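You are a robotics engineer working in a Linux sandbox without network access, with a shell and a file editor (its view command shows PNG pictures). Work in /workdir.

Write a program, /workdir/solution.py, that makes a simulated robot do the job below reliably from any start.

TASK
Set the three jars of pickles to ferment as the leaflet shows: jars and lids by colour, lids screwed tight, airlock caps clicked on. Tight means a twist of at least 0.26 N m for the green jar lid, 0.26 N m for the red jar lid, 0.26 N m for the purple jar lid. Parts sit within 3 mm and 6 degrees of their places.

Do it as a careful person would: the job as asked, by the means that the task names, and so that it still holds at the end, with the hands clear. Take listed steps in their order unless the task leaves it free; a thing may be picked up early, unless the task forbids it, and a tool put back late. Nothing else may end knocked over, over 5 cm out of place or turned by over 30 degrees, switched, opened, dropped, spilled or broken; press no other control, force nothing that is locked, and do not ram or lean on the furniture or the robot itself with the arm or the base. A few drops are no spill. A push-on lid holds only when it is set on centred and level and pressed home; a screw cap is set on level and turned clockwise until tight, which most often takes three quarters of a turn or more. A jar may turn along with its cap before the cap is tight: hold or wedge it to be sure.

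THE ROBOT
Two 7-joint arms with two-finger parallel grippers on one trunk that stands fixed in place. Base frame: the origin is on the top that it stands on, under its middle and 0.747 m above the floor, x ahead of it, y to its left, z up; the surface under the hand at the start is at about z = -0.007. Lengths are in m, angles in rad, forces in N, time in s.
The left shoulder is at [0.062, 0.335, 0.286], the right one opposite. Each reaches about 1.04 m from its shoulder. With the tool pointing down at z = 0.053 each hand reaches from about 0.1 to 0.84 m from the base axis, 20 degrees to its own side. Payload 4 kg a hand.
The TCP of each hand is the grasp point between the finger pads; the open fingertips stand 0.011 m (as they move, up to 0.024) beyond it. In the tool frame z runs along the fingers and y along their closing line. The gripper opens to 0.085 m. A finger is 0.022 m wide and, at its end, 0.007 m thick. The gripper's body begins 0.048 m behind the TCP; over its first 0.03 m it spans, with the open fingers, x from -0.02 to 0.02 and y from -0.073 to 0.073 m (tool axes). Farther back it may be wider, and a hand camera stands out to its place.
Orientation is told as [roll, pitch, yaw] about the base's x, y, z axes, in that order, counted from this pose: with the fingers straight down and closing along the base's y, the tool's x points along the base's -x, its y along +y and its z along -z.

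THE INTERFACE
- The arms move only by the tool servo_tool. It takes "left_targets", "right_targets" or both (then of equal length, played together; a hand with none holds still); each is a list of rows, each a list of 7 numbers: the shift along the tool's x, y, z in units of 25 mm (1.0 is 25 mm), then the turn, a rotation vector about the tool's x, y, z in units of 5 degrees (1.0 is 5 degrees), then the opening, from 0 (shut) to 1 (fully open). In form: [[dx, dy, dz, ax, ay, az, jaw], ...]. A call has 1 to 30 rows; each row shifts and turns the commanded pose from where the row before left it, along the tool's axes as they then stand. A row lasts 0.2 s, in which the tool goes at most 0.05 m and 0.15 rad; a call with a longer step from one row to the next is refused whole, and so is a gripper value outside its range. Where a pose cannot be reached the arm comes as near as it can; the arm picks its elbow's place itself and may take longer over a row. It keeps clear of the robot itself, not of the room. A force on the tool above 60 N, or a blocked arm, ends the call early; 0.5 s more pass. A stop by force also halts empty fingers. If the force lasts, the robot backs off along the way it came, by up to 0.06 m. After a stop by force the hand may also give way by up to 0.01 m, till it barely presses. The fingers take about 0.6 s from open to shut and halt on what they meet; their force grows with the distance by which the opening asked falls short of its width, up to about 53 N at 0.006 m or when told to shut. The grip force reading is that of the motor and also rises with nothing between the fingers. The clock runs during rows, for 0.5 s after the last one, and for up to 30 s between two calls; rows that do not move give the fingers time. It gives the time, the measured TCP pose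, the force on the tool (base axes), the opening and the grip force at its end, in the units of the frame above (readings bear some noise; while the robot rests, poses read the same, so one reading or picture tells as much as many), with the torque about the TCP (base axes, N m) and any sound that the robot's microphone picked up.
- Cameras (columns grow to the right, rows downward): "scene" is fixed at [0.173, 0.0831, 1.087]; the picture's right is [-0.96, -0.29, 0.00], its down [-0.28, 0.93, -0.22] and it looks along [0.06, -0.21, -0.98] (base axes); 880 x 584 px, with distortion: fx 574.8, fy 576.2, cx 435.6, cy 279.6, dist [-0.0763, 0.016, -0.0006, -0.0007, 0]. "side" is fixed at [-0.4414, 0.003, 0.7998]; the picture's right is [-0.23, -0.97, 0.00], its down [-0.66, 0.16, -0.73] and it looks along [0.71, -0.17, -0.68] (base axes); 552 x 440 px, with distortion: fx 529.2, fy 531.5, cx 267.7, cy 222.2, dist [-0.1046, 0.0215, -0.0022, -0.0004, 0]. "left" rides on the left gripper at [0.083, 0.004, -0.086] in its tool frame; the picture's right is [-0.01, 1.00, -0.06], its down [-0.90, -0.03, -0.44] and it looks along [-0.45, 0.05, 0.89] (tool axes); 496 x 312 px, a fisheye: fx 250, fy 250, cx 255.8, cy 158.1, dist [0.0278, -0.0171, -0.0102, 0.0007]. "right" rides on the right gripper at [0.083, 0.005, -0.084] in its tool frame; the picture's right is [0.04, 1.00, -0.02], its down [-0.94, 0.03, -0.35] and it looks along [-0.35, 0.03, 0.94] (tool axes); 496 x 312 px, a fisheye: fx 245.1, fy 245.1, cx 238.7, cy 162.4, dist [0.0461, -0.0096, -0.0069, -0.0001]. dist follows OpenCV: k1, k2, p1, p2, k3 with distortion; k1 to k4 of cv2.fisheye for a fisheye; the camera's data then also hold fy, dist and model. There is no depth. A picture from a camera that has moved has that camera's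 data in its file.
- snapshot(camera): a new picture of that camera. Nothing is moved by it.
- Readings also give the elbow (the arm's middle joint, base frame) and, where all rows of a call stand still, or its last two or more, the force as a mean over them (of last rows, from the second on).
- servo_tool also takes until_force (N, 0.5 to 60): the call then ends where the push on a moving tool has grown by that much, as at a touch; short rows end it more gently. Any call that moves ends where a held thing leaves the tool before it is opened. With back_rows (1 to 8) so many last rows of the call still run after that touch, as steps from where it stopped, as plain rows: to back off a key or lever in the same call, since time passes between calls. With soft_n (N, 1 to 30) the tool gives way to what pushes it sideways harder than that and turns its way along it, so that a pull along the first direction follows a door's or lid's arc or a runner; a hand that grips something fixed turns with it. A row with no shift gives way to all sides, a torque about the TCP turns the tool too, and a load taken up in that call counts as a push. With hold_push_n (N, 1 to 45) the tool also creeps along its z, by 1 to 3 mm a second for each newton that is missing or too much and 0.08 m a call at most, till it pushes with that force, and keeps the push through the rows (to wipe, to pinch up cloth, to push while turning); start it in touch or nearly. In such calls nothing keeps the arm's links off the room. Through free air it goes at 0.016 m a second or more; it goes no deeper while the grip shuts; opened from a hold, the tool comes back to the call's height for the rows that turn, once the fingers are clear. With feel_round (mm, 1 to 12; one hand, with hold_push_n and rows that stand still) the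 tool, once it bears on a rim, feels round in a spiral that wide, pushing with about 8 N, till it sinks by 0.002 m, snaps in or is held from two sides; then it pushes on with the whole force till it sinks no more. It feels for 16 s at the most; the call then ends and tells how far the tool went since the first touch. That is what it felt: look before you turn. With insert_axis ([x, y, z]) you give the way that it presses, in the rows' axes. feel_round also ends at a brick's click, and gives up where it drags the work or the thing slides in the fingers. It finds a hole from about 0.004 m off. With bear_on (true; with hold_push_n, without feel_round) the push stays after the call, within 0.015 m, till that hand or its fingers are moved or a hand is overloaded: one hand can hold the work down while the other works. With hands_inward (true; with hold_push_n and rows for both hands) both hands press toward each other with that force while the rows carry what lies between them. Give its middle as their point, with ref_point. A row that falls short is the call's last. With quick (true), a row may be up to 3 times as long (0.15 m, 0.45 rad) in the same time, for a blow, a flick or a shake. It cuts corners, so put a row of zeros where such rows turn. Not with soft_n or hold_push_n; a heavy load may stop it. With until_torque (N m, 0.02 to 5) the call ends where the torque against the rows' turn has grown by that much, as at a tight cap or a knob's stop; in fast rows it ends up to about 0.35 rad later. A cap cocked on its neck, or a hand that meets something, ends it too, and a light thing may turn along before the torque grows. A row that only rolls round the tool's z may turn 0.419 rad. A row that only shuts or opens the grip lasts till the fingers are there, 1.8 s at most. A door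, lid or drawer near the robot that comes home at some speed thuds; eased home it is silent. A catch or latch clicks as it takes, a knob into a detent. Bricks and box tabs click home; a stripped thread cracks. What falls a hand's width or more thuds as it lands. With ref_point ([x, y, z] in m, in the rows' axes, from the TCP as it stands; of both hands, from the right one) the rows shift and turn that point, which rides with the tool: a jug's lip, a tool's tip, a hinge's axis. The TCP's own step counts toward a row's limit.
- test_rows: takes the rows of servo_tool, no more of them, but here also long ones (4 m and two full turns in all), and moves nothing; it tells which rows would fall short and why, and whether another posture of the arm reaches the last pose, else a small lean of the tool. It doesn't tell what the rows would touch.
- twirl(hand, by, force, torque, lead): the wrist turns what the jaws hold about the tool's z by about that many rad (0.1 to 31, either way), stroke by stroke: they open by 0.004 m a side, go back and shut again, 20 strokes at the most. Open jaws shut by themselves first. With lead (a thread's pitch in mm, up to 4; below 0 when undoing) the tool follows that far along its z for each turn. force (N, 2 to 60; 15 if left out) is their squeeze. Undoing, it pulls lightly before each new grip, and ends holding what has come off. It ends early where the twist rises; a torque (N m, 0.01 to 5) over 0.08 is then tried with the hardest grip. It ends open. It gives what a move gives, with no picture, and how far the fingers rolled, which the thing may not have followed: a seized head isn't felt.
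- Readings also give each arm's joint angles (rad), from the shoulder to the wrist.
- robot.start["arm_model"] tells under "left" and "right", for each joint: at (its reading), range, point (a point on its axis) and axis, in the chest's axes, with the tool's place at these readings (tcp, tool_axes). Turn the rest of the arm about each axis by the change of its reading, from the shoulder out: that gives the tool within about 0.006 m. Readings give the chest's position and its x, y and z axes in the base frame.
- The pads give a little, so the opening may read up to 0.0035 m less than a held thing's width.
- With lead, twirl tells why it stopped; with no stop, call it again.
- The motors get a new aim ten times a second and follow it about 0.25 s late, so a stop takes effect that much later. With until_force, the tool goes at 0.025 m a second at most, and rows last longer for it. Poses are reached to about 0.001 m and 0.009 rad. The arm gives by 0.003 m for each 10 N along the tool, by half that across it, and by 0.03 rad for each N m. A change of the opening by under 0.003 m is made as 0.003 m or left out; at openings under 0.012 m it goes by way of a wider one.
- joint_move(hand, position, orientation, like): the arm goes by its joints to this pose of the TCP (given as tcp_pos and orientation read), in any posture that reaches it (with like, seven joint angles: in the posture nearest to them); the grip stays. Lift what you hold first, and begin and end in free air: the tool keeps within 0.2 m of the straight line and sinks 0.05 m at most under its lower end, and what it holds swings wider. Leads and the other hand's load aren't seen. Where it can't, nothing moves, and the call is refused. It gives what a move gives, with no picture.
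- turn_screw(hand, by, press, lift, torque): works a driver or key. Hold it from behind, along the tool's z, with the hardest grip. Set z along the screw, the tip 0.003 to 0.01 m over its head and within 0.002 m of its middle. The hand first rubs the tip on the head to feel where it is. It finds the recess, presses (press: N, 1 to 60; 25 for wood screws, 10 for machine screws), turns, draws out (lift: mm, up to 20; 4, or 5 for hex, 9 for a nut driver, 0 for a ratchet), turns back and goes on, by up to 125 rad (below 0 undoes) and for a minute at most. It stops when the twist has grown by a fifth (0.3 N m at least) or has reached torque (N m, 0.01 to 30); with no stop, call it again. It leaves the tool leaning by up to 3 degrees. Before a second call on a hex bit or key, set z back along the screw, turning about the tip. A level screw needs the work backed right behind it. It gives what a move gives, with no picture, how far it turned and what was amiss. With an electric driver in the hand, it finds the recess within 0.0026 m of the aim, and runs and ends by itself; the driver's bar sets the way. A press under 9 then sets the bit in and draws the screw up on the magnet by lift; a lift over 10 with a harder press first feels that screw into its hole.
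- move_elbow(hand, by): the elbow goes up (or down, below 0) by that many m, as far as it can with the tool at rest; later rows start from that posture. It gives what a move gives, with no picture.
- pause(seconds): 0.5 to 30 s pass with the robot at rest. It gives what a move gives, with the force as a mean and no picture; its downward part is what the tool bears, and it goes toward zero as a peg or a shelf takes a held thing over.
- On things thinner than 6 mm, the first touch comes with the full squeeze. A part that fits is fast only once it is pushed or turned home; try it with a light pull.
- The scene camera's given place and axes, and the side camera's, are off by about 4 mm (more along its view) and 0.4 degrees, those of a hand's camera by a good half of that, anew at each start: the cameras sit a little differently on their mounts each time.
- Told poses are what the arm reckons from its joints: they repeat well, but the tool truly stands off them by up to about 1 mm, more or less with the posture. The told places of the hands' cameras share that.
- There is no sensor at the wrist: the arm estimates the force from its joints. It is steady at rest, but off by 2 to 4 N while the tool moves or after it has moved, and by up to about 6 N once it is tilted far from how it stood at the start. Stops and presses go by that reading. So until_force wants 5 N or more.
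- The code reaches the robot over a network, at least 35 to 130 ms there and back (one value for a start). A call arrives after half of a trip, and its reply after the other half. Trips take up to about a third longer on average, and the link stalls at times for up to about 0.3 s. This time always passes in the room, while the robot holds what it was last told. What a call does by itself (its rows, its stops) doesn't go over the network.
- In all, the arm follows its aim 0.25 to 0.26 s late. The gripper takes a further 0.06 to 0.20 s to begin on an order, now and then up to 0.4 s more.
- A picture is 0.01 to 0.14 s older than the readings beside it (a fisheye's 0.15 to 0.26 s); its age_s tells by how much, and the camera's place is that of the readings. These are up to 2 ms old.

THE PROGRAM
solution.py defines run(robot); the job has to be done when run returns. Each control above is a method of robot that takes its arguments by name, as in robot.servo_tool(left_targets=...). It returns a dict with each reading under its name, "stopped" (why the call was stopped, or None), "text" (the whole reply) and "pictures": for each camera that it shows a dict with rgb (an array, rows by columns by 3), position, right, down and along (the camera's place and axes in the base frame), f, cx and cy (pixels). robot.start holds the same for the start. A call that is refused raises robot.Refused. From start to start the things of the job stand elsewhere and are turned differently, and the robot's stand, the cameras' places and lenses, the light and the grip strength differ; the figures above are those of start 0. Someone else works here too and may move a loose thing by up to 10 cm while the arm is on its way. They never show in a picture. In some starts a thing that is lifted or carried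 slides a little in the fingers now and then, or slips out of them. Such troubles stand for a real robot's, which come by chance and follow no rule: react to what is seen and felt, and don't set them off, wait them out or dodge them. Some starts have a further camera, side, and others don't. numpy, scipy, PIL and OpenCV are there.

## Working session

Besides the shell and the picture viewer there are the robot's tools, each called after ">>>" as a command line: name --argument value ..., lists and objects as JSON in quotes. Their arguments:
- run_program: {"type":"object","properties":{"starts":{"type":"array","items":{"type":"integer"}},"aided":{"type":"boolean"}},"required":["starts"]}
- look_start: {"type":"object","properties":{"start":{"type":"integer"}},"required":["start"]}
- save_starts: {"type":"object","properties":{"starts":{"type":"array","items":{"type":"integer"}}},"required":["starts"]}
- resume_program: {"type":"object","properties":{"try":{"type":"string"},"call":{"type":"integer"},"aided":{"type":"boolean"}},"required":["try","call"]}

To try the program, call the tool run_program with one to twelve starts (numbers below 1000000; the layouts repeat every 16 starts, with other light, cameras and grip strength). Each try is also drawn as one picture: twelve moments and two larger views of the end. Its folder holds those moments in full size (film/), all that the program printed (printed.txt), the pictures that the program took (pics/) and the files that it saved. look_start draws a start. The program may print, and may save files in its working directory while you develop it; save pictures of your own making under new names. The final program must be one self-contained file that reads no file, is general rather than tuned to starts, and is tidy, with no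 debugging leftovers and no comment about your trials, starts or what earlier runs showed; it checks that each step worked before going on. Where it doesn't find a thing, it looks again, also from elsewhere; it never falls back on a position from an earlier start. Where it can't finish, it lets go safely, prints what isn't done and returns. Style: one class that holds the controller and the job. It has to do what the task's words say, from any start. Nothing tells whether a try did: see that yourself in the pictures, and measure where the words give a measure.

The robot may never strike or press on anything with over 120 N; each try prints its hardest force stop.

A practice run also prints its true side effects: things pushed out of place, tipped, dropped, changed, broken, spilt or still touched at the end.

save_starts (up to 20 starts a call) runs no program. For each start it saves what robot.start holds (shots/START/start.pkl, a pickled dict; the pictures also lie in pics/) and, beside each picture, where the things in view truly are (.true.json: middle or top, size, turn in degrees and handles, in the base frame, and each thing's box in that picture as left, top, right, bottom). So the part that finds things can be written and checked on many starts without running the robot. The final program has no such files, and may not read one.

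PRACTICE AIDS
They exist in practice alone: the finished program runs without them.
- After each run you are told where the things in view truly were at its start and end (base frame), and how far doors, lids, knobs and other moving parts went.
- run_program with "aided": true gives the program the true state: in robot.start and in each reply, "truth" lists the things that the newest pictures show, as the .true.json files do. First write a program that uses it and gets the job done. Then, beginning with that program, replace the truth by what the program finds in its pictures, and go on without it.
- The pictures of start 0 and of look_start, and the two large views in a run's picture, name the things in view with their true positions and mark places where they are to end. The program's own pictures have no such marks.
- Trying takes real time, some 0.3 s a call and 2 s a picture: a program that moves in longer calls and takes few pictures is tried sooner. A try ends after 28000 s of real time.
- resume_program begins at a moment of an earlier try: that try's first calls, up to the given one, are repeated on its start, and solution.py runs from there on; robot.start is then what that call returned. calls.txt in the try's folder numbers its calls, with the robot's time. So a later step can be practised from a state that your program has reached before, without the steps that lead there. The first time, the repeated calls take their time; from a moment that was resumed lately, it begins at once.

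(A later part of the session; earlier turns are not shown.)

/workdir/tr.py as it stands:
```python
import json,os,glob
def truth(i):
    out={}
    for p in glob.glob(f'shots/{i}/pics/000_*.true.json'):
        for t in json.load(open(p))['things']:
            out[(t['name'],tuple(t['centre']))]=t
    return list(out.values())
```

View /workdir/v/a.png

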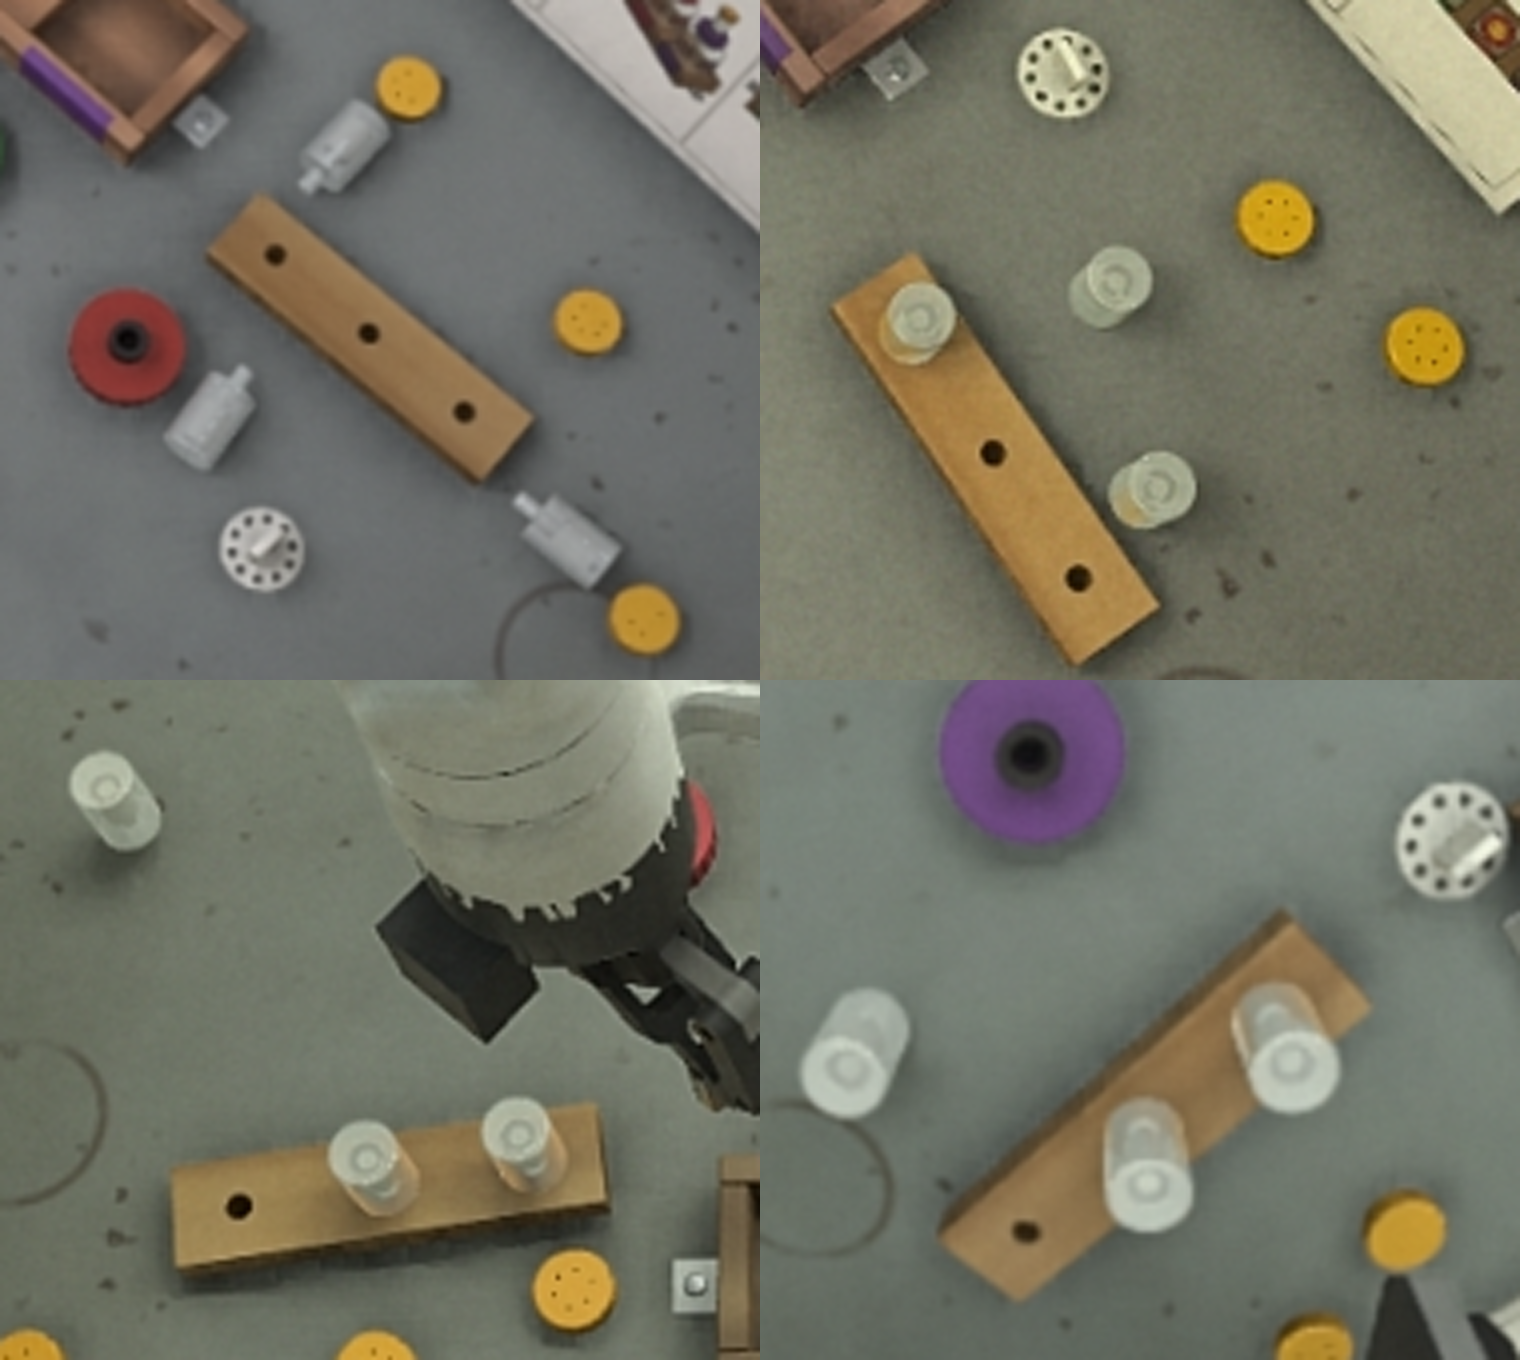

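>>> save_starts --starts '[16,17,18,19,20,21,22,23,24,25,26,27,28,29,30,31,33,40,1000,123456]'

```text
shots/16: start.pkl, pics/000_scene.true.json, pics/000_right.true.json, pics/000_left.true.json, pics/000_side.true.json
shots/17: start.pkl, 
shots/18: start.pkl, pics/000_scene.true.json, pics/000_right.true.json, pics/000_left.true.json, pics/000_side.true.json
shots/19: start.pkl, pics/000_scene.true.json, pics/000_right.true.json, pics/000_left.true.json, pics/000_side.true.json
shots/20: start.pkl, pics/000_scene.true.json, pics/000_right.true.json, pics/000_left.true.json, pics/000_side.true.json
shots/21: start.pkl, pics/000_scene.true.json, pics/000_right.true.json, pics/000_left.true.json, pics/000_side.true.json
shots/22: start.pkl, pics/000_scene.true.json, pics/000_right.true.json, pics/000_left.true.json, pics/000_side.true.json
shots/23: start.pkl, pics/000_scene.true.json, pics/000_right.true.json, pics/000_left.true.json, pics/000_side.true.json
shots/24: start.pkl, pics/000_scene.true.json, pics/000_right.true.json, pics/000_left.true.json, pics/000_side.true.json
shots/25: start.pkl, pics/000_scene.true.json, pics/000_right.true.json, pics/000_left.true.json, pics/000_side.true.json
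shots/26: start.pkl, pics/000_scene.true.json, pics/000_right.true.json, pics/000_left.true.json, pics/000_side.true.json
shots/27: start.pkl, pics/000_scene.true.json, pics/000_right.true.json, pics/000_left.true.json, pics/000_side.true.json
shots/28: start.pkl, pics/000_scene.true.json, pics/000_right.true.json, pics/000_left.true.json, pics/000_side.true.json
shots/29: start.pkl, pics/000_scene.true.json, pics/000_right.true.json, pics/000_left.true.json, pics/000_side.true.json
shots/30: start.pkl, pics/000_scene.true.json, pics/000_right.true.json, pics/000_left.true.json, pics/000_side.true.json
shots/31: start.pkl, pics/000_scene.true.json, pics/000_right.true.json, pics/000_left.true.json, pics/000_side.true.json
shots/33: start.pkl, 
shots/40: start.pkl, pics/000_scene.true.json, pics/000_right.true.json, pics/000_left.true.json, pics/000_side.true.json
shots/1000: start.pkl, pics/000_scene.true.json, pics/000_right.true.json, pics/000_left.true.json, pics/000_side.true.json
shots/123456: start.pkl, pics/000_scene.true.json, pics/000_right.true.json, pics/000_left.true.json, pics/000_side.true.json
```

View /workdir/runs/002_start8/pics/000_scene.png

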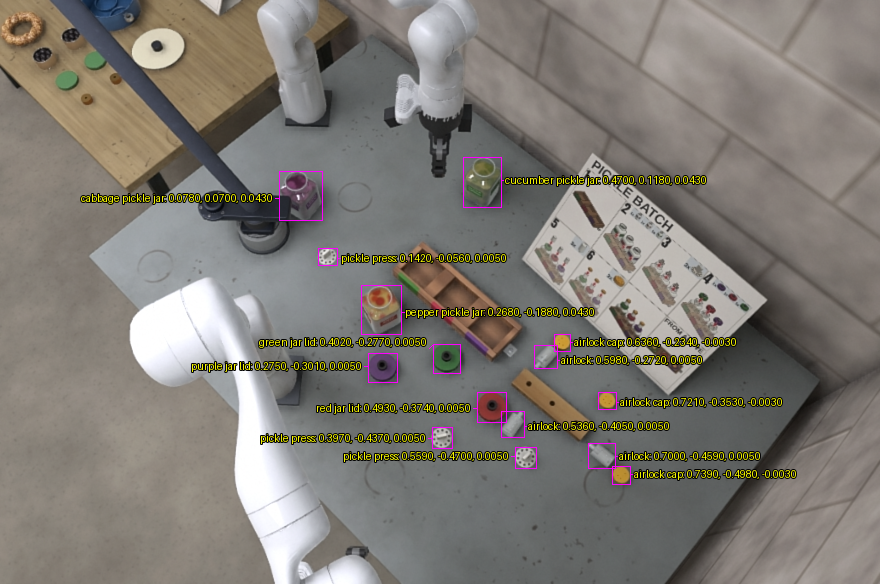

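```bash
cd /workdir; python3 -c "
from tr import *
import pickle
for i in [0,16,123456,8,24,40,1000,5,21]:
    T=truth(i)
    d=pickle.load(open(f'shots/{i}/start.pkl','rb'))
    print(i,d['left_tcp_pos'],d['right_tcp_pos'],list(d['pictures']),d['pictures']['scene']['position'],d['pictures']['right']['along'],d['pictures']['right']['f'])
    print('   ',sorted([ (t['name'][:9],*t['centre'],t['tilt']) for t in T if t['name'] in('airlock','pickle press','pepper pickle jar')]), [t['size'] for t in T if 'pepper' in t['name']])
"
python3 -c "
import cv2,numpy as np
ims=[cv2.imread(f'shots/{i}/pics/000_scene.png') for i in [24,40,17,33]]
cv2.imwrite(f'v/a.jpg',np.vstack([np.hstack(ims[:2]),np.hstack(ims[2:])]))
"
```

```text
0 [0.4559, 0.0595, 0.2706] [0.4515, -0.4352, 0.2399] ['scene', 'right', 'left', 'side'] [0.173  0.0831 1.087 ] [ 0.3504  0.0279 -0.9362] 245.1
    [('airlock', 0.5, -0.365, 0.028, 0), ('airlock', 0.511, -0.508, 0.021, 0), ('airlock', 0.547, -0.408, 0.028, 0), ('pepper pi', 0.072, 0.146, 0.049, 0), ('pickle pr', 0.266, -0.176, 0.007, 0), ('pickle pr', 0.412, -0.052, 0.007, 0), ('pickle pr', 0.436, -0.303, 0.007, 0)] [[0.07, 0.07, 0.11]]
16 [0.3757, -0.0167, 0.3377] [0.4108, -0.3554, 0.3152] ['scene', 'right', 'left', 'side'] [-0.0328 -0.194   1.1027] [ 0.3683  0.0529 -0.9282] 257.2
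    [('airlock', 0.5, -0.365, 0.028, 0), ('airlock', 0.511, -0.508, 0.021, 0), ('airlock', 0.547, -0.408, 0.028, 0), ('pepper pi', 0.072, 0.146, 0.049, 0), ('pickle pr', 0.266, -0.176, 0.007, 0), ('pickle pr', 0.412, -0.052, 0.007, 0), ('pickle pr', 0.436, -0.303, 0.007, 0)] [[0.07, 0.07, 0.11]]
123456 [0.4581, 0.0398, 0.2402] [0.4606, -0.4244, 0.3157] ['scene', 'right', 'left', 'side'] [0.1607 0.1038 1.0817] [ 0.4796  0.02   -0.8772] 258.2
    [('airlock', 0.5, -0.365, 0.028, 0), ('airlock', 0.511, -0.508, 0.021, 0), ('airlock', 0.547, -0.408, 0.028, 0), ('pepper pi', 0.072, 0.146, 0.049, 0), ('pickle pr', 0.266, -0.176, 0.007, 0), ('pickle pr', 0.412, -0.052, 0.007, 0), ('pickle pr', 0.436, -0.303, 0.007, 0)] [[0.07, 0.07, 0.11]]
8 [0.3747, 0.0331, 0.2685] [0.281, -0.7397, 0.2838] ['scene', 'right', 'left', 'side'] [ 0.3744 -0.7352  1.3869] [ 0.3648 -0.0167 -0.931 ] 243.9
    [('airlock', 0.536, -0.405, 0.005, 90), ('airlock', 0.598, -0.272, 0.005, 90), ('airlock', 0.7, -0.459, 0.005, 90), ('pepper pi', 0.268, -0.188, 0.043, 0), ('pickle pr', 0.142, -0.056, 0.005, 0), ('pickle pr', 0.397, -0.437, 0.005, 0), ('pickle pr', 0.559, -0.47, 0.005, 0)] [[0.065, 0.065, 0.102]]
24 [0.5409, 0.051, 0.3237] [0.4669, -0.4453, 0.3185] ['scene', 'right', 'left', 'side'] [ 0.319  -0.0163  1.1226] [ 0.4208  0.0615 -0.905 ] 253.4
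    [('airlock', 0.577, -0.406, 0.005, 90), ('airlock', 0.597, -0.27, 0.005, 90), ('airlock', 0.703, -0.456, 0.005, 90), ('pepper pi', 0.268, -0.188, 0.043, 0), ('pickle pr', 0.142, -0.056, 0.005, 0), ('pickle pr', 0.397, -0.437, 0.005, 0), ('pickle pr', 0.559, -0.465, 0.005, 0)] [[0.065, 0.065, 0.102]]
40 [0.3759, 0.0075, 0.2417] [0.5207, -0.4625, 0.2787] ['scene', 'right', 'left', 'side'] [ 0.467  -0.1265  1.1395] [ 0.4363 -0.0564 -0.8981] 258.5
    [('airlock', 0.558, -0.423, 0.005, 90), ('airlock', 0.603, -0.265, 0.005, 90), ('airlock', 0.698, -0.457, 0.005, 90), ('pepper pi', 0.268, -0.188, 0.043, 0), ('pickle pr', 0.142, -0.056, 0.005, 0), ('pickle pr', 0.397, -0.437, 0.005, 0), ('pickle pr', 0.559, -0.466, 0.005, 0)] [[0.065, 0.065, 0.102]]
1000 [0.4572, 0.0563, 0.2653] [0.444, -0.4427, 0.2594] ['scene', 'right', 'left', 'side'] [ 0.6417 -0.0982  1.1085] [ 0.4673  0.0291 -0.8836] 267.0
    [('airlock', 0.567, -0.412, 0.005, 90), ('airlock', 0.596, -0.272, 0.005, 90), ('airlock', 0.702, -0.456, 0.005, 90), ('pepper pi', 0.268, -0.188, 0.043, 0), ('pickle pr', 0.142, -0.056, 0.005, 0), ('pickle pr', 0.397, -0.437, 0.005, 0), ('pickle pr', 0.559, -0.465, 0.005, 0)] [[0.065, 0.065, 0.102]]
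5 [0.3887, 0.2454, 0.3453] [0.4429, -0.1221, 0.286] ['scene', 'right', 'left', 'side'] [ 0.6336 -0.1878  1.0703] [ 0.3643 -0.0246 -0.9309] 247.7
    [('airlock', 0.671, -0.006, 0.018, 0), ('airlock', 0.829, 0.006, 0.018, 0), ('airlock', 0.867, -0.068, 0.018, 0), ('pepper pi', 0.255, 0.113, 0.044, 0), ('pickle pr', 0.432, -0.067, 0.004, 0), ('pickle pr', 0.604, -0.081, 0.004, 0), ('pickle pr', 0.607, 0.009, 0.004, 0)] [[0.067, 0.067, 0.107]]
21 [0.4722, 0.2696, 0.2403] [0.442, -0.1271, 0.3179] ['scene', 'right', 'left', 'side'] [ 0.4132 -0.3863  1.3954] [ 0.3518  0.0475 -0.9349] 244.3
    [('airlock', 0.671, -0.006, 0.018, 0), ('airlock', 0.829, 0.006, 0.018, 0), ('airlock', 0.867, -0.068, 0.018, 0), ('pepper pi', 0.255, 0.113, 0.044, 0), ('pickle pr', 0.432, -0.067, 0.004, 0), ('pickle pr', 0.604, -0.081, 0.004, 0), ('pickle pr', 0.607, 0.009, 0.004, 0)] [[0.067, 0.067, 0.107]]
```

View /workdir/v/a.jpg

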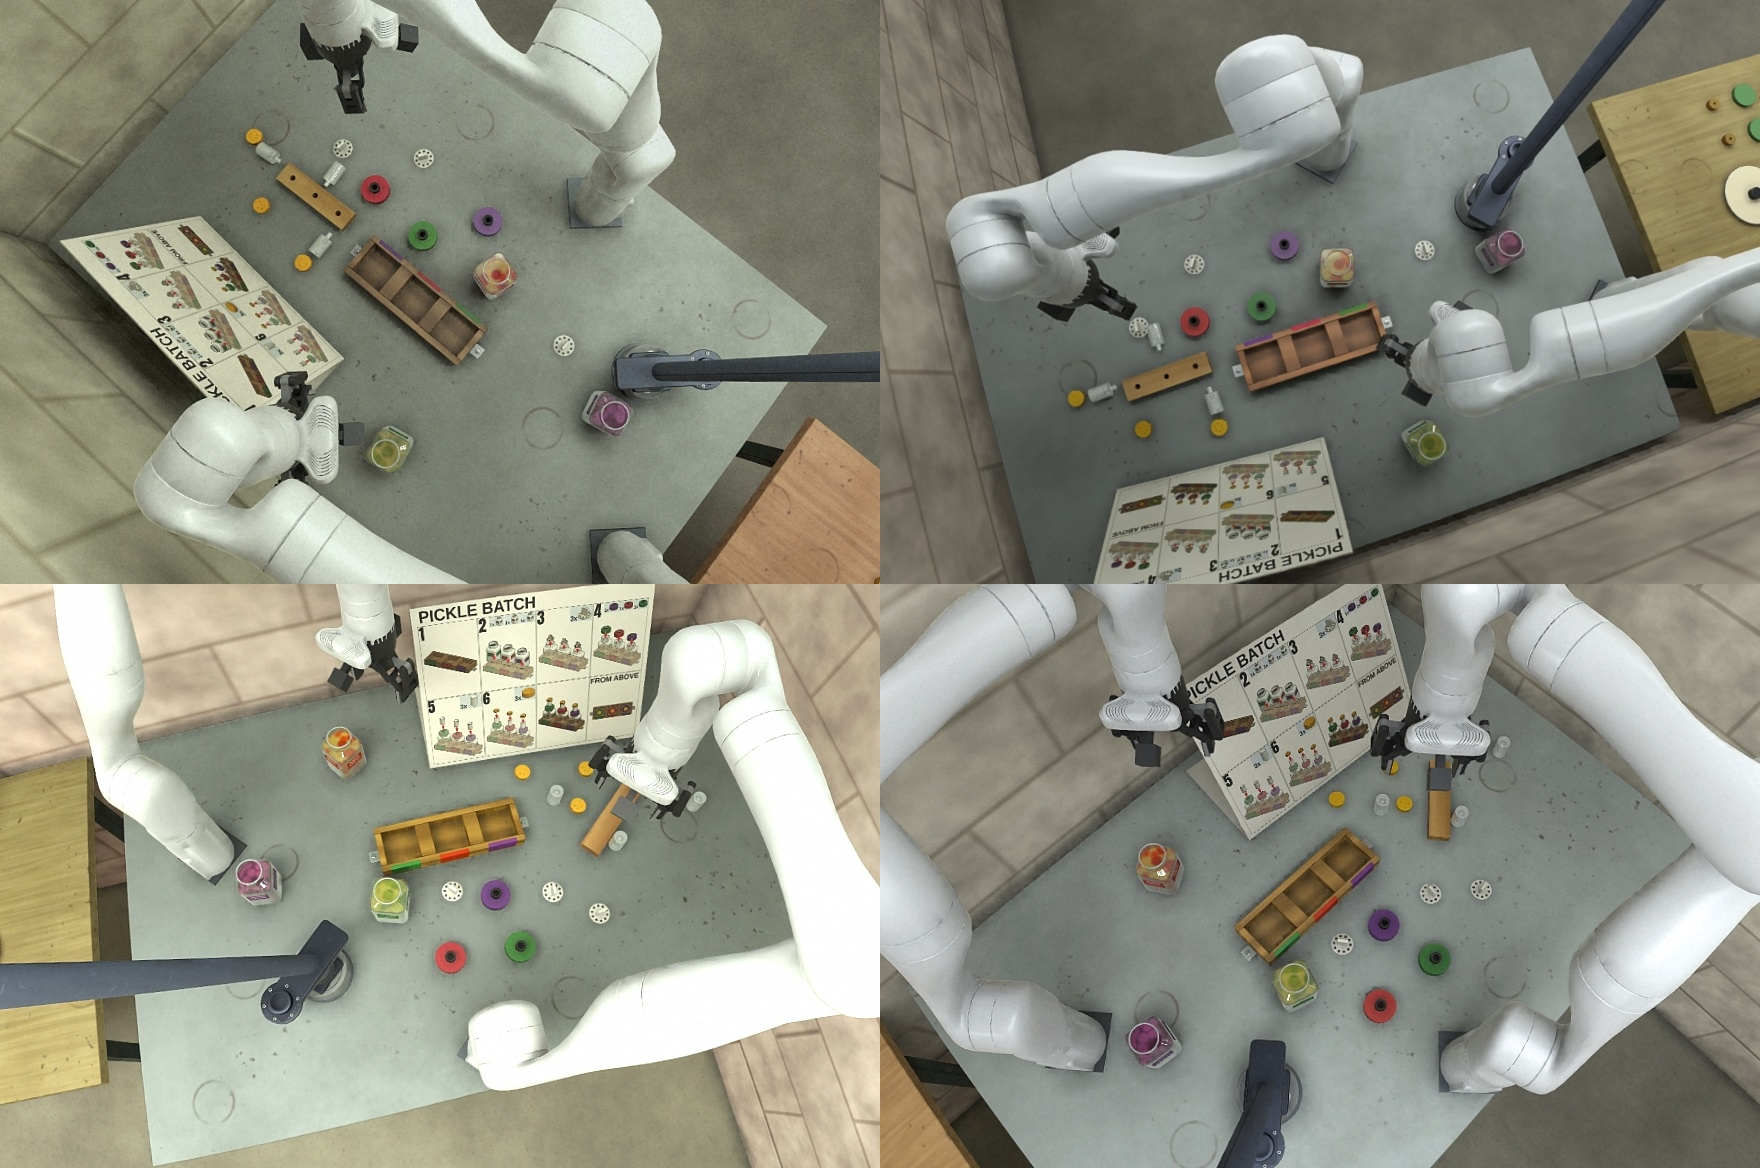

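```bash
cd /workdir; cat > base.py <<'E'
import numpy as np, cv2, time, pickle
from scipy.spatial.transform import Rotation as Rot
R0=np.diag([-1.,1.,-1.])
def Rof(o): return Rot.from_euler('xyz',o).as_matrix()@R0
def Rz(a): return Rot.from_euler('z',a).as_matrix()
class B:
    def __init__(s,robot):
        s.r=robot; s.last=robot.start; s.jaw={'left':1.,'right':1.}; s.log=[]
    def pose(s,h): return np.array(s.last[h+'_tcp_pos']),Rof(s.last[h+'_orientation'])
    def rows(s,h,p,R,jaw=None,step=0.04,astep=0.14,frm=None):
        p0,Ra=frm or s.pose(h)
        if jaw is not None: s.jaw[h]=jaw
        rv=Rot.from_matrix(Ra.T@R).as_rotvec()
        n=int(max(1,np.ceil(np.linalg.norm(p-p0)/step),np.ceil(np.linalg.norm(rv)/astep)))
        out=[];Rc=Ra
        for i in range(n):
            d=Rc.T@((p-p0)/n)
            out.append([*(d/0.025),*np.degrees(rv/n)/5,s.jaw[h]]); Rc=Rc@Rot.from_rotvec(rv/n).as_matrix()
        return [[float(x) for x in r] for r in out]
    def go(s,h,p,R=None,jaw=None,step=0.04,astep=0.14,**kw):
        if R is None: R=s.pose(h)[1]
        p=np.array(p,float)
        rows=s.rows(h,p,R,jaw,step,astep)
        for i in range(0,len(rows),30):
            s.last=s.r.servo_tool(**{h+'_targets':rows[i:i+30]},**kw)
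            if s.last['stopped']: break
        q,Q=s.pose(h)
        print('go',h,np.round(p,4),'err',np.round((q-p)*1e3,1),np.round(np.degrees(Rot.from_matrix(Q@R.T).as_rotvec()),1),'F',s.last[h+'_wrist_force'],'w',s.last[h+'_grip_width'],s.last['stopped'],'t',s.last['t'])
        return s.last
    def snap(s,c,tag=''):
        r=s.r.snapshot(camera=c); s.last=r
        s.log.append((tag,c,r)); return r['pictures'][c]
    def save(s): pickle.dump(s.log,open('log.pkl','wb'))
E
cat > e1.py <<'E'
def run(robot):
    b=B(robot)
    t=time.time()
    print([x for x in dir(robot) if x[0]!='_'])
    r=b.go('right',[0.40,-0.35,0.33]); print(r['text'],list(r['pictures']),time.time()-t, list(r))
    b.go('left',[0.3,0.3,0.33])
    b.snap('scene'); print(time.time()-t)
    a=np.radians(46)
    n=np.array([np.cos(a),np.sin(a),0]); u=np.array([np.sin(a),-np.cos(a),0])
    c=np.array([0.686,-0.007,0.136])
    R=Rz(a)@Rot.from_euler('y',np.radians(-45)).as_matrix()@R0
    for k in (0.12,0,-0.12):
        b.go('right',c-n*0.06+u*k+[0,0,0.11],R)
        b.snap('right')
    for k in (-0.12,0,0.12):
        b.go('right',c-n*0.09+u*k+[0,0,0.02],R)
        b.snap('right')
    print(b.last['text'])
    b.go('right',c-n*0.02+u*-.05+[0,0,0.08],R)
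    b.snap('right')
    b.go('right',c-n*0.02+u*.05+[0,0,0.08],R)
    b.snap('right')
    print(time.time()-t)
    b.save()
E
cat base.py e1.py > solution.py
```

```text
(no output)
```

>>> run_program --starts '[11]' --aided true

```text
start 11: the program crashed; ended at 3 s after 3 calls; force stops 0; side effects: none; picture: runs/004_start11/film.png
truly, at the start (base frame, m): cucumber pickle jar middle [0.073, 0.174, 0.048], turned -28.0 degrees; pickle press middle [0.202, -0.121, 0.009], turned 70.0 degrees; airlock middle [0.469, -0.241, 0.023], turned -158.0 degrees; pepper pickle jar middle [0.378, 0.056, 0.048], turned -65.0 degrees; pickle press middle [0.455, -0.008, 0.009], turned -156.0 degrees; airlock middle [0.597, -0.332, 0.029], turned 99.0 degrees; cabbage pickle jar middle [0.32, 0.199, 0.048], turned 31.0 degrees; pickle press middle [0.43, -0.414, 0.009], turned 55.0 degrees; airlock middle [0.647, -0.316, 0.023], turned 111.0 degrees; green jar lid middle [0.418, -0.281, 0.01], turned -47.0 degrees; airlock cap middle [0.479, -0.342, 0.002], turned -37.0 degrees; red jar lid middle [0.261, -0.353, 0.01], turned -24.0 degrees; airlock cap middle [0.601, -0.209, 0.002], turned -70.0 degrees; purple jar lid middle [0.281, -0.157, 0.01], turned -50.0 degrees; airlock cap middle [0.761, -0.358, 0.002], turned -123.0 degrees; pickle batch leaflet middle [0.686, -0.007, 0.136], turned -44.0 degrees
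truly, at the end (base frame, m): cucumber pickle jar middle [0.073, 0.174, 0.048], turned -28.0 degrees; pickle press middle [0.202, -0.121, 0.009], turned 70.0 degrees; airlock middle [0.469, -0.241, 0.023], turned -158.0 degrees; pepper pickle jar middle [0.378, 0.056, 0.048], turned -65.0 degrees; pickle press middle [0.455, -0.008, 0.009], turned -156.0 degrees; airlock middle [0.597, -0.332, 0.029], turned 99.0 degrees; cabbage pickle jar middle [0.32, 0.199, 0.048], turned 31.0 degrees; pickle press middle [0.43, -0.414, 0.009], turned 55.0 degrees; airlock middle [0.647, -0.316, 0.023], turned 111.0 degrees; green jar lid middle [0.418, -0.281, 0.01], turned -47.0 degrees; airlock cap middle [0.479, -0.342, 0.002], turned -37.0 degrees; red jar lid middle [0.261, -0.353, 0.01], turned -24.0 degrees; airlock cap middle [0.601, -0.209, 0.002], turned -70.0 degrees; purple jar lid middle [0.281, -0.157, 0.01], turned -50.0 degrees; airlock cap middle [0.761, -0.358, 0.002], turned -123.0 degrees; airlock stand middle [0.597, -0.332, 0.006], turned -63.0 degrees
['Refused', 'start']
go right [ 0.4  -0.35  0.33] err [-0.3  0.6 -0.7] [ 0.1 -0.2  0. ] F [0.6, 0.2, 1.1] w 0.0853 None t 1.2
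t: 1.2
left_tcp_pos: [0.4431, 0.1233, 0.2867]
left_orientation: [0.0, 0.0, 0.0]
left_wrist_force: [-0.1, 0.0, -0.2]
left_wrist_torque: [0.01, 0.0, 0.0]
left_grip_width: 0.0853
left_grip_force: 0.0
left_joint angles: [0.042, 0.398, -0.656, 1.515, 0.248, 1.312, 2.417]
left_elbow: [0.2201, 0.3302, 0.6751]
right_tcp_pos: [0.3997, -0.3494, 0.3293]
right_orientation: [0.002, -0.004, 0.0]
right_wrist_force: [0.6, 0.2, 1.1]
right_wrist_torque: [0.12, 0.22, 0.09]
right_grip_width: 0.0853
right_grip_force: 0.1
right_joint angles: [-1.148, 0.38, -1.48, 1.681, 0.382, 1.431, 2.761]
right_elbow: [0.111, -0.471, 0.679]
right joints allow a turn about the tool's z of: [6.109, -1.047]
chest position: [0.0, -0.0001, 0.2856]
chest axes: [[1.0, 0.0, 0.0], [0.0, 1.0, 0.0], [0.0, 0.0, 1.0]] [] 0.7034580707550049 ['stopped', 'text', 't', 'left_tcp_pos', 'left_orientation', 'left_wrist_force', 'left_wrist_torque', 'left_grip_width', 'left_grip_force', 'left_joint angles', 'left_elbow', 'right_tcp_pos', 'right_orientation', 'right_wrist_force', 'right_wrist_torque', 'right_grip_width', 'right_grip_force', 'right_joint angles', 'right_elbow', "right joints allow a turn about the tool's z of", 'chest position', 'chest axes', 'truth', 'pictures']
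go left [0.3  0.3  0.33] err [ 0.5 -0.6 -0.4] [-0.1 -0.1 -0.1] F [-0.2, 0.7, -0.8] w 0.0853 None t 3.4
2.759505033493042
Traceback (most recent call last):
  File "solution.py", line 46, in run
    b.go('right',c-n*0.06+u*k+[0,0,0.11],R)
    ~~~~^^^^^^^^^^^^^^^^^^^^^^^^^^^^^^^^^^^
  File "solution.py", line 23, in go
    rows=s.rows(h,p,R,jaw,step,astep)
  File "solution.py", line 11, in rows
    p0,Ra=frm or s.pose(h)
                 ~~~~~~^^^
  File "solution.py", line 9, in pose
    def pose(s,h): return np.array(s.last[h+'_tcp_pos']),Rof(s.last[h+'_orientation'])
                                   ~~~~~~^^^^^^^^^^^^^^
KeyError: 'right_tcp_pos'
```

```bash
cd /workdir; python3 - <<'E'
s=open('base.py').read()
s=s.replace("r=s.r.snapshot(camera=c); s.last=r\n        s.log.append((tag,c,r))","r=s.r.snapshot(camera=c); s.lastsnap=r\n        s.log.append((tag,c,r,{k:v for k,v in s.last.items() if k!='pictures'}))")
open('base.py','w').write(s)
s=open('e1.py').read()
s=s.replace("print(b.last['text'])","print(b.lastsnap['text'][:600],list(b.lastsnap))").replace("print(r['text'],list(r['pictures']),time.time()-t, list(r))","")
open('e1.py','w').write(s)
E
cat base.py e1.py > solution.py
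```

```text
(no output)
```

>>> run_program --starts '[11]' --aided true

```text
start 11: the program ran to its end; ended at 17 s after 19 calls; force stops 0; side effects: none; picture: runs/005_start11/film.png
truly, at the start (base frame, m): cucumber pickle jar middle [0.073, 0.174, 0.048], turned -28.0 degrees; pickle press middle [0.202, -0.121, 0.009], turned 70.0 degrees; airlock middle [0.469, -0.241, 0.023], turned -158.0 degrees; pepper pickle jar middle [0.378, 0.056, 0.048], turned -65.0 degrees; pickle press middle [0.455, -0.008, 0.009], turned -156.0 degrees; airlock middle [0.597, -0.332, 0.029], turned 99.0 degrees; cabbage pickle jar middle [0.32, 0.199, 0.048], turned 31.0 degrees; pickle press middle [0.43, -0.414, 0.009], turned 55.0 degrees; airlock middle [0.647, -0.316, 0.023], turned 111.0 degrees; green jar lid middle [0.418, -0.281, 0.01], turned -47.0 degrees; airlock cap middle [0.479, -0.342, 0.002], turned -37.0 degrees; red jar lid middle [0.261, -0.353, 0.01], turned -24.0 degrees; airlock cap middle [0.601, -0.209, 0.002], turned -70.0 degrees; purple jar lid middle [0.281, -0.157, 0.01], turned -50.0 degrees; airlock cap middle [0.761, -0.358, 0.002], turned -123.0 degrees; pickle batch leaflet middle [0.686, -0.007, 0.136], turned -44.0 degrees
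truly, at the end (base frame, m): cucumber pickle jar middle [0.073, 0.174, 0.048], turned -28.0 degrees; pickle press middle [0.202, -0.121, 0.009], turned 70.0 degrees; airlock middle [0.469, -0.241, 0.023], turned -158.0 degrees; pepper pickle jar middle [0.378, 0.056, 0.048], turned -65.0 degrees; pickle press middle [0.455, -0.008, 0.009], turned -156.0 degrees; airlock middle [0.597, -0.332, 0.029], turned 99.0 degrees; cabbage pickle jar middle [0.32, 0.199, 0.048], turned 31.0 degrees; pickle press middle [0.43, -0.414, 0.009], turned 55.0 degrees; airlock middle [0.647, -0.316, 0.023], turned 111.0 degrees; green jar lid middle [0.418, -0.281, 0.01], turned -47.0 degrees; airlock cap middle [0.479, -0.342, 0.002], turned -37.0 degrees; red jar lid middle [0.261, -0.353, 0.01], turned -24.0 degrees; airlock cap middle [0.601, -0.209, 0.002], turned -70.0 degrees; purple jar lid middle [0.281, -0.157, 0.01], turned -50.0 degrees; airlock cap middle [0.761, -0.358, 0.002], turned -123.0 degrees; pickle batch leaflet middle [0.686, -0.007, 0.136], turned -44.0 degrees
['Refused', 'start']
go right [ 0.4  -0.35  0.33] err [-0.3  0.6 -0.7] [ 0.1 -0.2  0. ] F [0.6, 0.2, 1.1] w 0.0853 None t 1.2
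go left [0.3  0.3  0.33] err [ 0.5 -0.6 -0.4] [-0.1 -0.1 -0.1] F [-0.2, 0.7, -0.8] w 0.0853 None t 3.4
2.7264811992645264
go right [ 0.7306 -0.1335  0.246 ] err [-0.5  0.3  0.1] [0.  0.5 0.1] F [2.8, -1.1, 0.0] w 0.0853 None t 6.4
go right [ 0.6443 -0.0502  0.246 ] err [ 0.2 -0.7  0.1] [-0.2 -0.4 -0.2] F [-1.0, -1.2, 1.4] w 0.0853 None t 7.6
go right [0.558  0.0332 0.246 ] err [ 0.3 -0.1 -0.6] [-0.  -0.3  0. ] F [1.8, -1.6, 1.3] w 0.0853 None t 9.1
go right [0.5372 0.0116 0.156 ] err [-0.7  0.6  0.2] [0.5 0.  0.1] F [-1.5, -1.4, 0.2] w 0.0853 None t 10.3
go right [ 0.6235 -0.0717  0.156 ] err [-0.3  0.6  0.3] [-0.4  0.2  0.1] F [0.6, -1.6, 1.1] w 0.0853 None t 11.8
go right [ 0.7098 -0.1551  0.156 ] err [-0.2 -1.3  0.3] [0.2 0.1 0.2] F [0.9, -2.5, 1.0] w 0.0853 None t 13.6
taken ['stopped', 'text', 'taken', 'truth', 'pictures']
go right [0.6361 0.0133 0.216 ] err [ 1.7  0.2 -0.5] [-0.3 -0.2 -0.4] F [0.8, -2.7, 1.8] w 0.0853 None t 15.2
go right [ 0.7081 -0.0561  0.216 ] err [-0.5  0.6 -0.4] [ 0.3  0.2 -0. ] F [0.0, -1.4, 0.9] w 0.0853 None t 16.5
14.127415180206299
```

```bash
cd /workdir; ls runs/005_start11 runs/005_start11/pics runs/005_start11/film; cat > mont.py <<'E'
import sys,cv2,numpy as np,glob
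def mont(ims,cols,scale=1.,out='v/a.jpg'):
    h=max(i.shape[0] for i in ims);w=max(i.shape[1] for i in ims)
    ims=[cv2.copyMakeBorder(i,0,h-i.shape[0],0,w-i.shape[1],0) for i in ims]
    while len(ims)%cols: ims.append(np.zeros_like(ims[0]))
    m=np.vstack([np.hstack(ims[i:i+cols]) for i in range(0,len(ims),cols)])
    if scale!=1: m=cv2.resize(m,None,fx=scale,fy=scale,interpolation=cv2.INTER_CUBIC if scale>1 else cv2.INTER_AREA)
    cv2.imwrite(out,m,[cv2.IMWRITE_JPEG_QUALITY,92])
if __name__=='__main__':
    mont([cv2.imread(f) for f in sys.argv[3:]],int(sys.argv[1]),float(sys.argv[2]))
E
python3 mont.py 2 1.7 $(ls runs/005_start11/pics/*right.png | tail -6)
```

```text
runs/005_start11:
calls.txt
film
film.png
log.pkl
pics
printed.txt
solution.py

runs/005_start11/film:
00_0s.png
01_0s.png
02_3s.png
03_3s.png
04_3s.png
05_9s.png
06_9s.png
07_15s.png
08_15s.png
09_15s.png
10_17s.png
11_17s.png

runs/005_start11/pics:
000_left.json
000_left.png
000_right.json
000_right.png
000_scene.json
000_scene.png
000_side.json
000_side.png
003_scene.json
003_scene.png
005_right.json
005_right.png
007_right.json
007_right.png
010_right.json
010_right.png
012_right.json
012_right.png
014_right.json
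014_right.png
016_right.json
016_right.png
019_right.json
019_right.png
021_right.json
021_right.png
```

View /workdir/v/a.jpg

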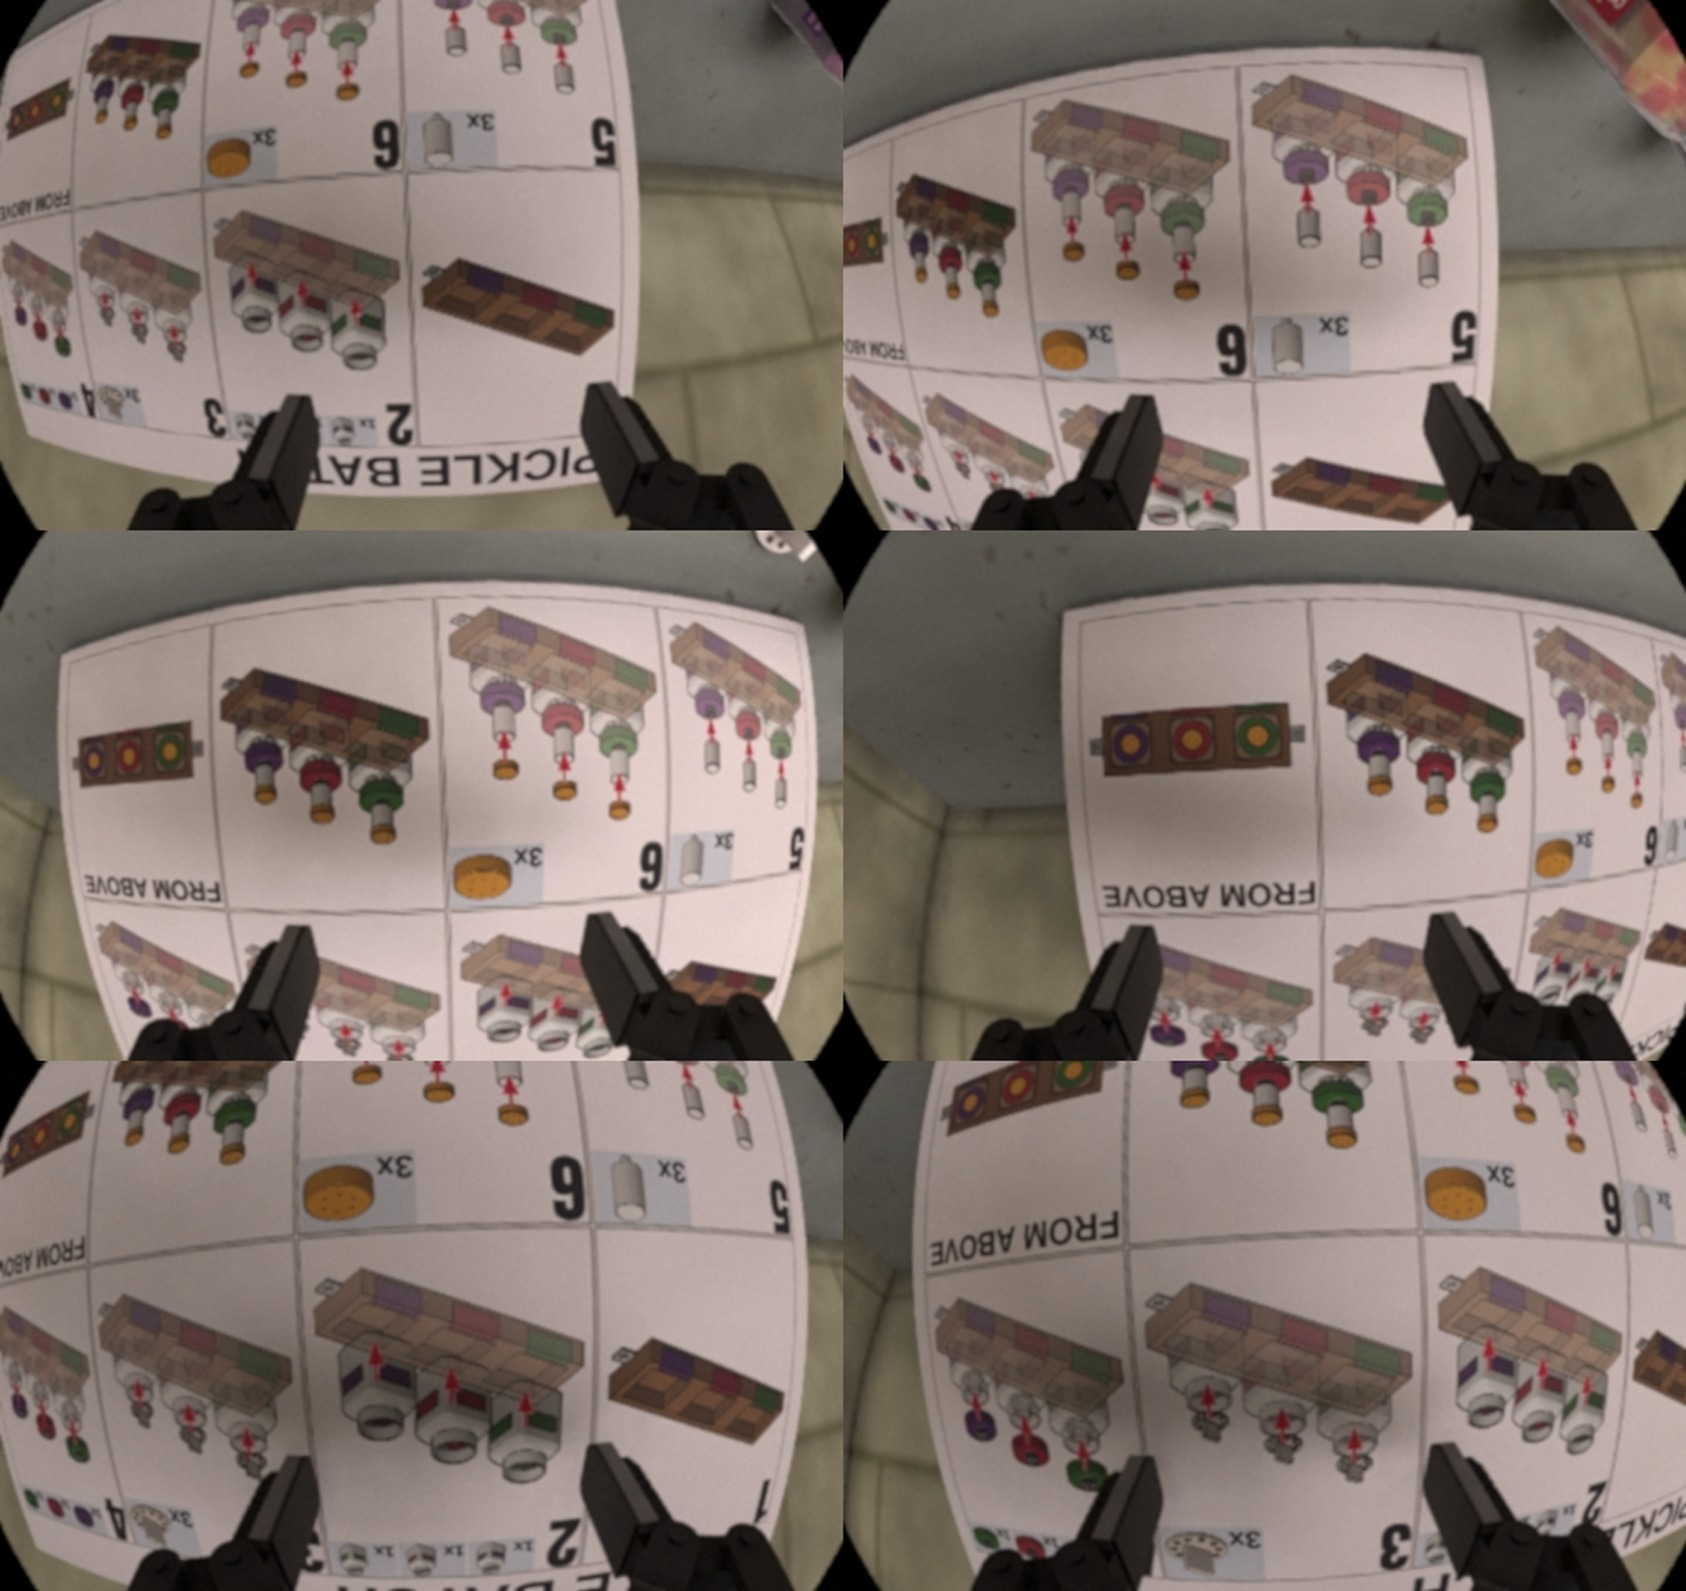

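```bash
cd /workdir; cat > cam.py <<'E'
import numpy as np, cv2
class Cam:
    def __init__(s,d):
        s.d=d; s.p=np.array(d['position'],float)
        M=np.array([d['right'],d['down'],d['along']],float).T
        u,_,v=np.linalg.svd(M); s.R=u@v
        s.f=np.array([d['f'],d.get('fy',d['f'])]); s.c=np.array([d['cx'],d['cy']]); s.k=np.array(d.get('dist',[0]*5),float); s.fish=d.get('model')=='fisheye'; s.rgb=d.get('rgb')
    def proj(s,P):
        q=(np.asarray(P,float)-s.p)@s.R; k=s.k
        if s.fish:
            r=np.hypot(q[...,0],q[...,1])+1e-12; t=np.arctan2(r,q[...,2]); t2=t*t
            g=t*(1+t2*(k[0]+t2*(k[1]+t2*(k[2]+t2*k[3]))))/r
            xy=q[...,:2]*g[...,None]
        else:
            x=q[...,0]/q[...,2];y=q[...,1]/q[...,2];r2=x*x+y*y;g=1+r2*(k[0]+r2*(k[1]+r2*k[4]))
            xy=np.stack([x*g+2*k[2]*x*y+k[3]*(r2+2*x*x),y*g+k[2]*(r2+2*y*y)+2*k[3]*x*y],-1)
        return xy*s.f+s.c
    def ray(s,uv):
        uv=np.asarray(uv,float); K=np.array([[s.f[0],0,s.c[0]],[0,s.f[1],s.c[1]],[0,0,1]])
        pts=uv.reshape(-1,1,2)
        xy=(cv2.fisheye.undistortPoints(pts,K,s.k) if s.fish else cv2.undistortPoints(pts,K,s.k)).reshape(-1,2)
        d=np.c_[xy,np.ones(len(xy))]@s.R.T
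        return (d/np.linalg.norm(d,axis=1)[:,None]).reshape(uv.shape[:-1]+(3,))
    def onz(s,uv,z):
        d=s.ray(uv); return s.p+d*((z-s.p[2])/d[...,2])[...,None]
    def ortho(s,z,x0,x1,y0,y1,res):
        X,Y=np.meshgrid(np.arange(x0,x1,res),np.arange(y1,y0,-res))
        uv=s.proj(np.stack([X,Y,np.full_like(X,z)],-1)).astype(np.float32)
        return cv2.remap(s.rgb,uv[...,0],uv[...,1],cv2.INTER_LINEAR)
E
python3 - <<'E'
from cam import *; from tr import *; from mont import mont
import pickle
ims=[]
for i in range(16):
    d=pickle.load(open(f'shots/{i}/start.pkl','rb'))
    c=Cam(d['pictures']['scene'])
    im=c.ortho(0,-0.2,1.1,-0.8,0.6,0.0033)[...,::-1].copy()
    P=lambda x,y:(int((x+.2)/.0033),int((.6-y)/.0033))
    cv2.circle(im,P(.062,-.335),int(.73/.0033),(0,0,255),1);cv2.circle(im,P(.062,.335),int(.73/.0033),(255,0,0),1)
    cv2.putText(im,str(i),(5,25),0,.8,(0,255,255),2)
    ims.append(im)
    T=truth(i)
    if T:
        print(i,'jars',[tuple(t['centre'][:2]) for t in T if t['name'].endswith('jar')],'far',sorted([(round(float(np.hypot(t['centre'][0]-.062,t['centre'][1]+.335)),2),t['name'][-3:]) for t in T if t['name'].split()[-1] in('cap','airlock','lid','press')])[::-1][:3],'near',min(round(float(np.hypot(t['centre'][0]-.062,t['centre'][1]+.335)),2) for t in T))
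mont(ims,4)
d=pickle.load(open(f'shots/0/start.pkl','rb'));c=Cam(d['pictures']['scene'])
print(c.onz([[339,191],[396,344]],0))
E
```

```text
0 jars [(0.113, -0.121), (0.072, 0.146), (0.253, 0.053)] far [(0.6, 'cap'), (0.54, 'cap'), (0.49, 'ock')] near 0.2
2 jars [(0.156, 0.134), (0.09, 0.066), (0.298, 0.143)] far [(0.66, 'cap'), (0.6, 'ess'), (0.56, 'cap')] near 0.23
3 jars [(0.253, 0.221), (0.13, 0.118), (0.235, -0.1)] far [(0.72, 'ock'), (0.69, 'cap'), (0.58, 'cap')] near 0.22
4 jars [(0.232, 0.063), (0.343, 0.038), (0.243, -0.118)] far [(0.74, 'cap'), (0.73, 'ock'), (0.58, 'cap')] near 0.12
5 jars [(0.142, 0.028), (0.255, 0.113), (0.109, -0.081)] far [(0.91, 'cap'), (0.87, 'cap'), (0.85, 'ock')] near 0.26
6 jars [(0.159, 0.019), (0.102, 0.204), (0.235, 0.203)] far [(0.89, 'cap'), (0.8, 'ock'), (0.71, 'cap')] near 0.25
7 jars [(0.191, -0.064), (0.27, 0.357), (0.339, 0.189)] far [(0.64, 'cap'), (0.61, 'cap'), (0.58, 'ock')] near 0.23
8 jars [(0.47, 0.118), (0.268, -0.188), (0.078, 0.07)] far [(0.7, 'cap'), (0.66, 'cap'), (0.65, 'ock')] near 0.22
9 jars [(0.101, 0.034), (0.206, 0.205), (0.35, -0.066)] far [(0.94, 'cap'), (0.87, 'cap'), (0.85, 'ock')] near 0.24
10 jars [(0.129, 0.045), (0.344, 0.048), (0.051, -0.176)] far [(0.61, 'cap'), (0.55, 'ock'), (0.52, 'cap')] near 0.16
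11 jars [(0.073, 0.174), (0.378, 0.056), (0.32, 0.199)] far [(0.7, 'cap'), (0.59, 'ock'), (0.55, 'cap')] near 0.2
12 jars [(0.177, -0.085), (0.123, 0.168), (0.434, 0.036)] far [(0.71, 'cap'), (0.56, 'cap'), (0.55, 'ock')] near 0.14
13 jars [(0.075, 0.207), (0.209, 0.175), (0.132, 0.087)] far [(0.58, 'cap'), (0.51, 'cap'), (0.5, 'lid')] near 0.15
14 jars [(0.128, -0.009), (0.22, 0.148), (0.054, 0.101)] far [(0.83, 'cap'), (0.79, 'cap'), (0.77, 'ock')] near 0.22
15 jars [(0.26, 0.17), (0.193, 0.071), (0.081, 0.068)] far [(0.92, 'cap'), (0.82, 'cap'), (0.8, 'ock')] near 0.36
[[ 0.48213665 -0.2652304   0.        ]
 [ 0.27859297 -0.00653122  0.        ]]
```

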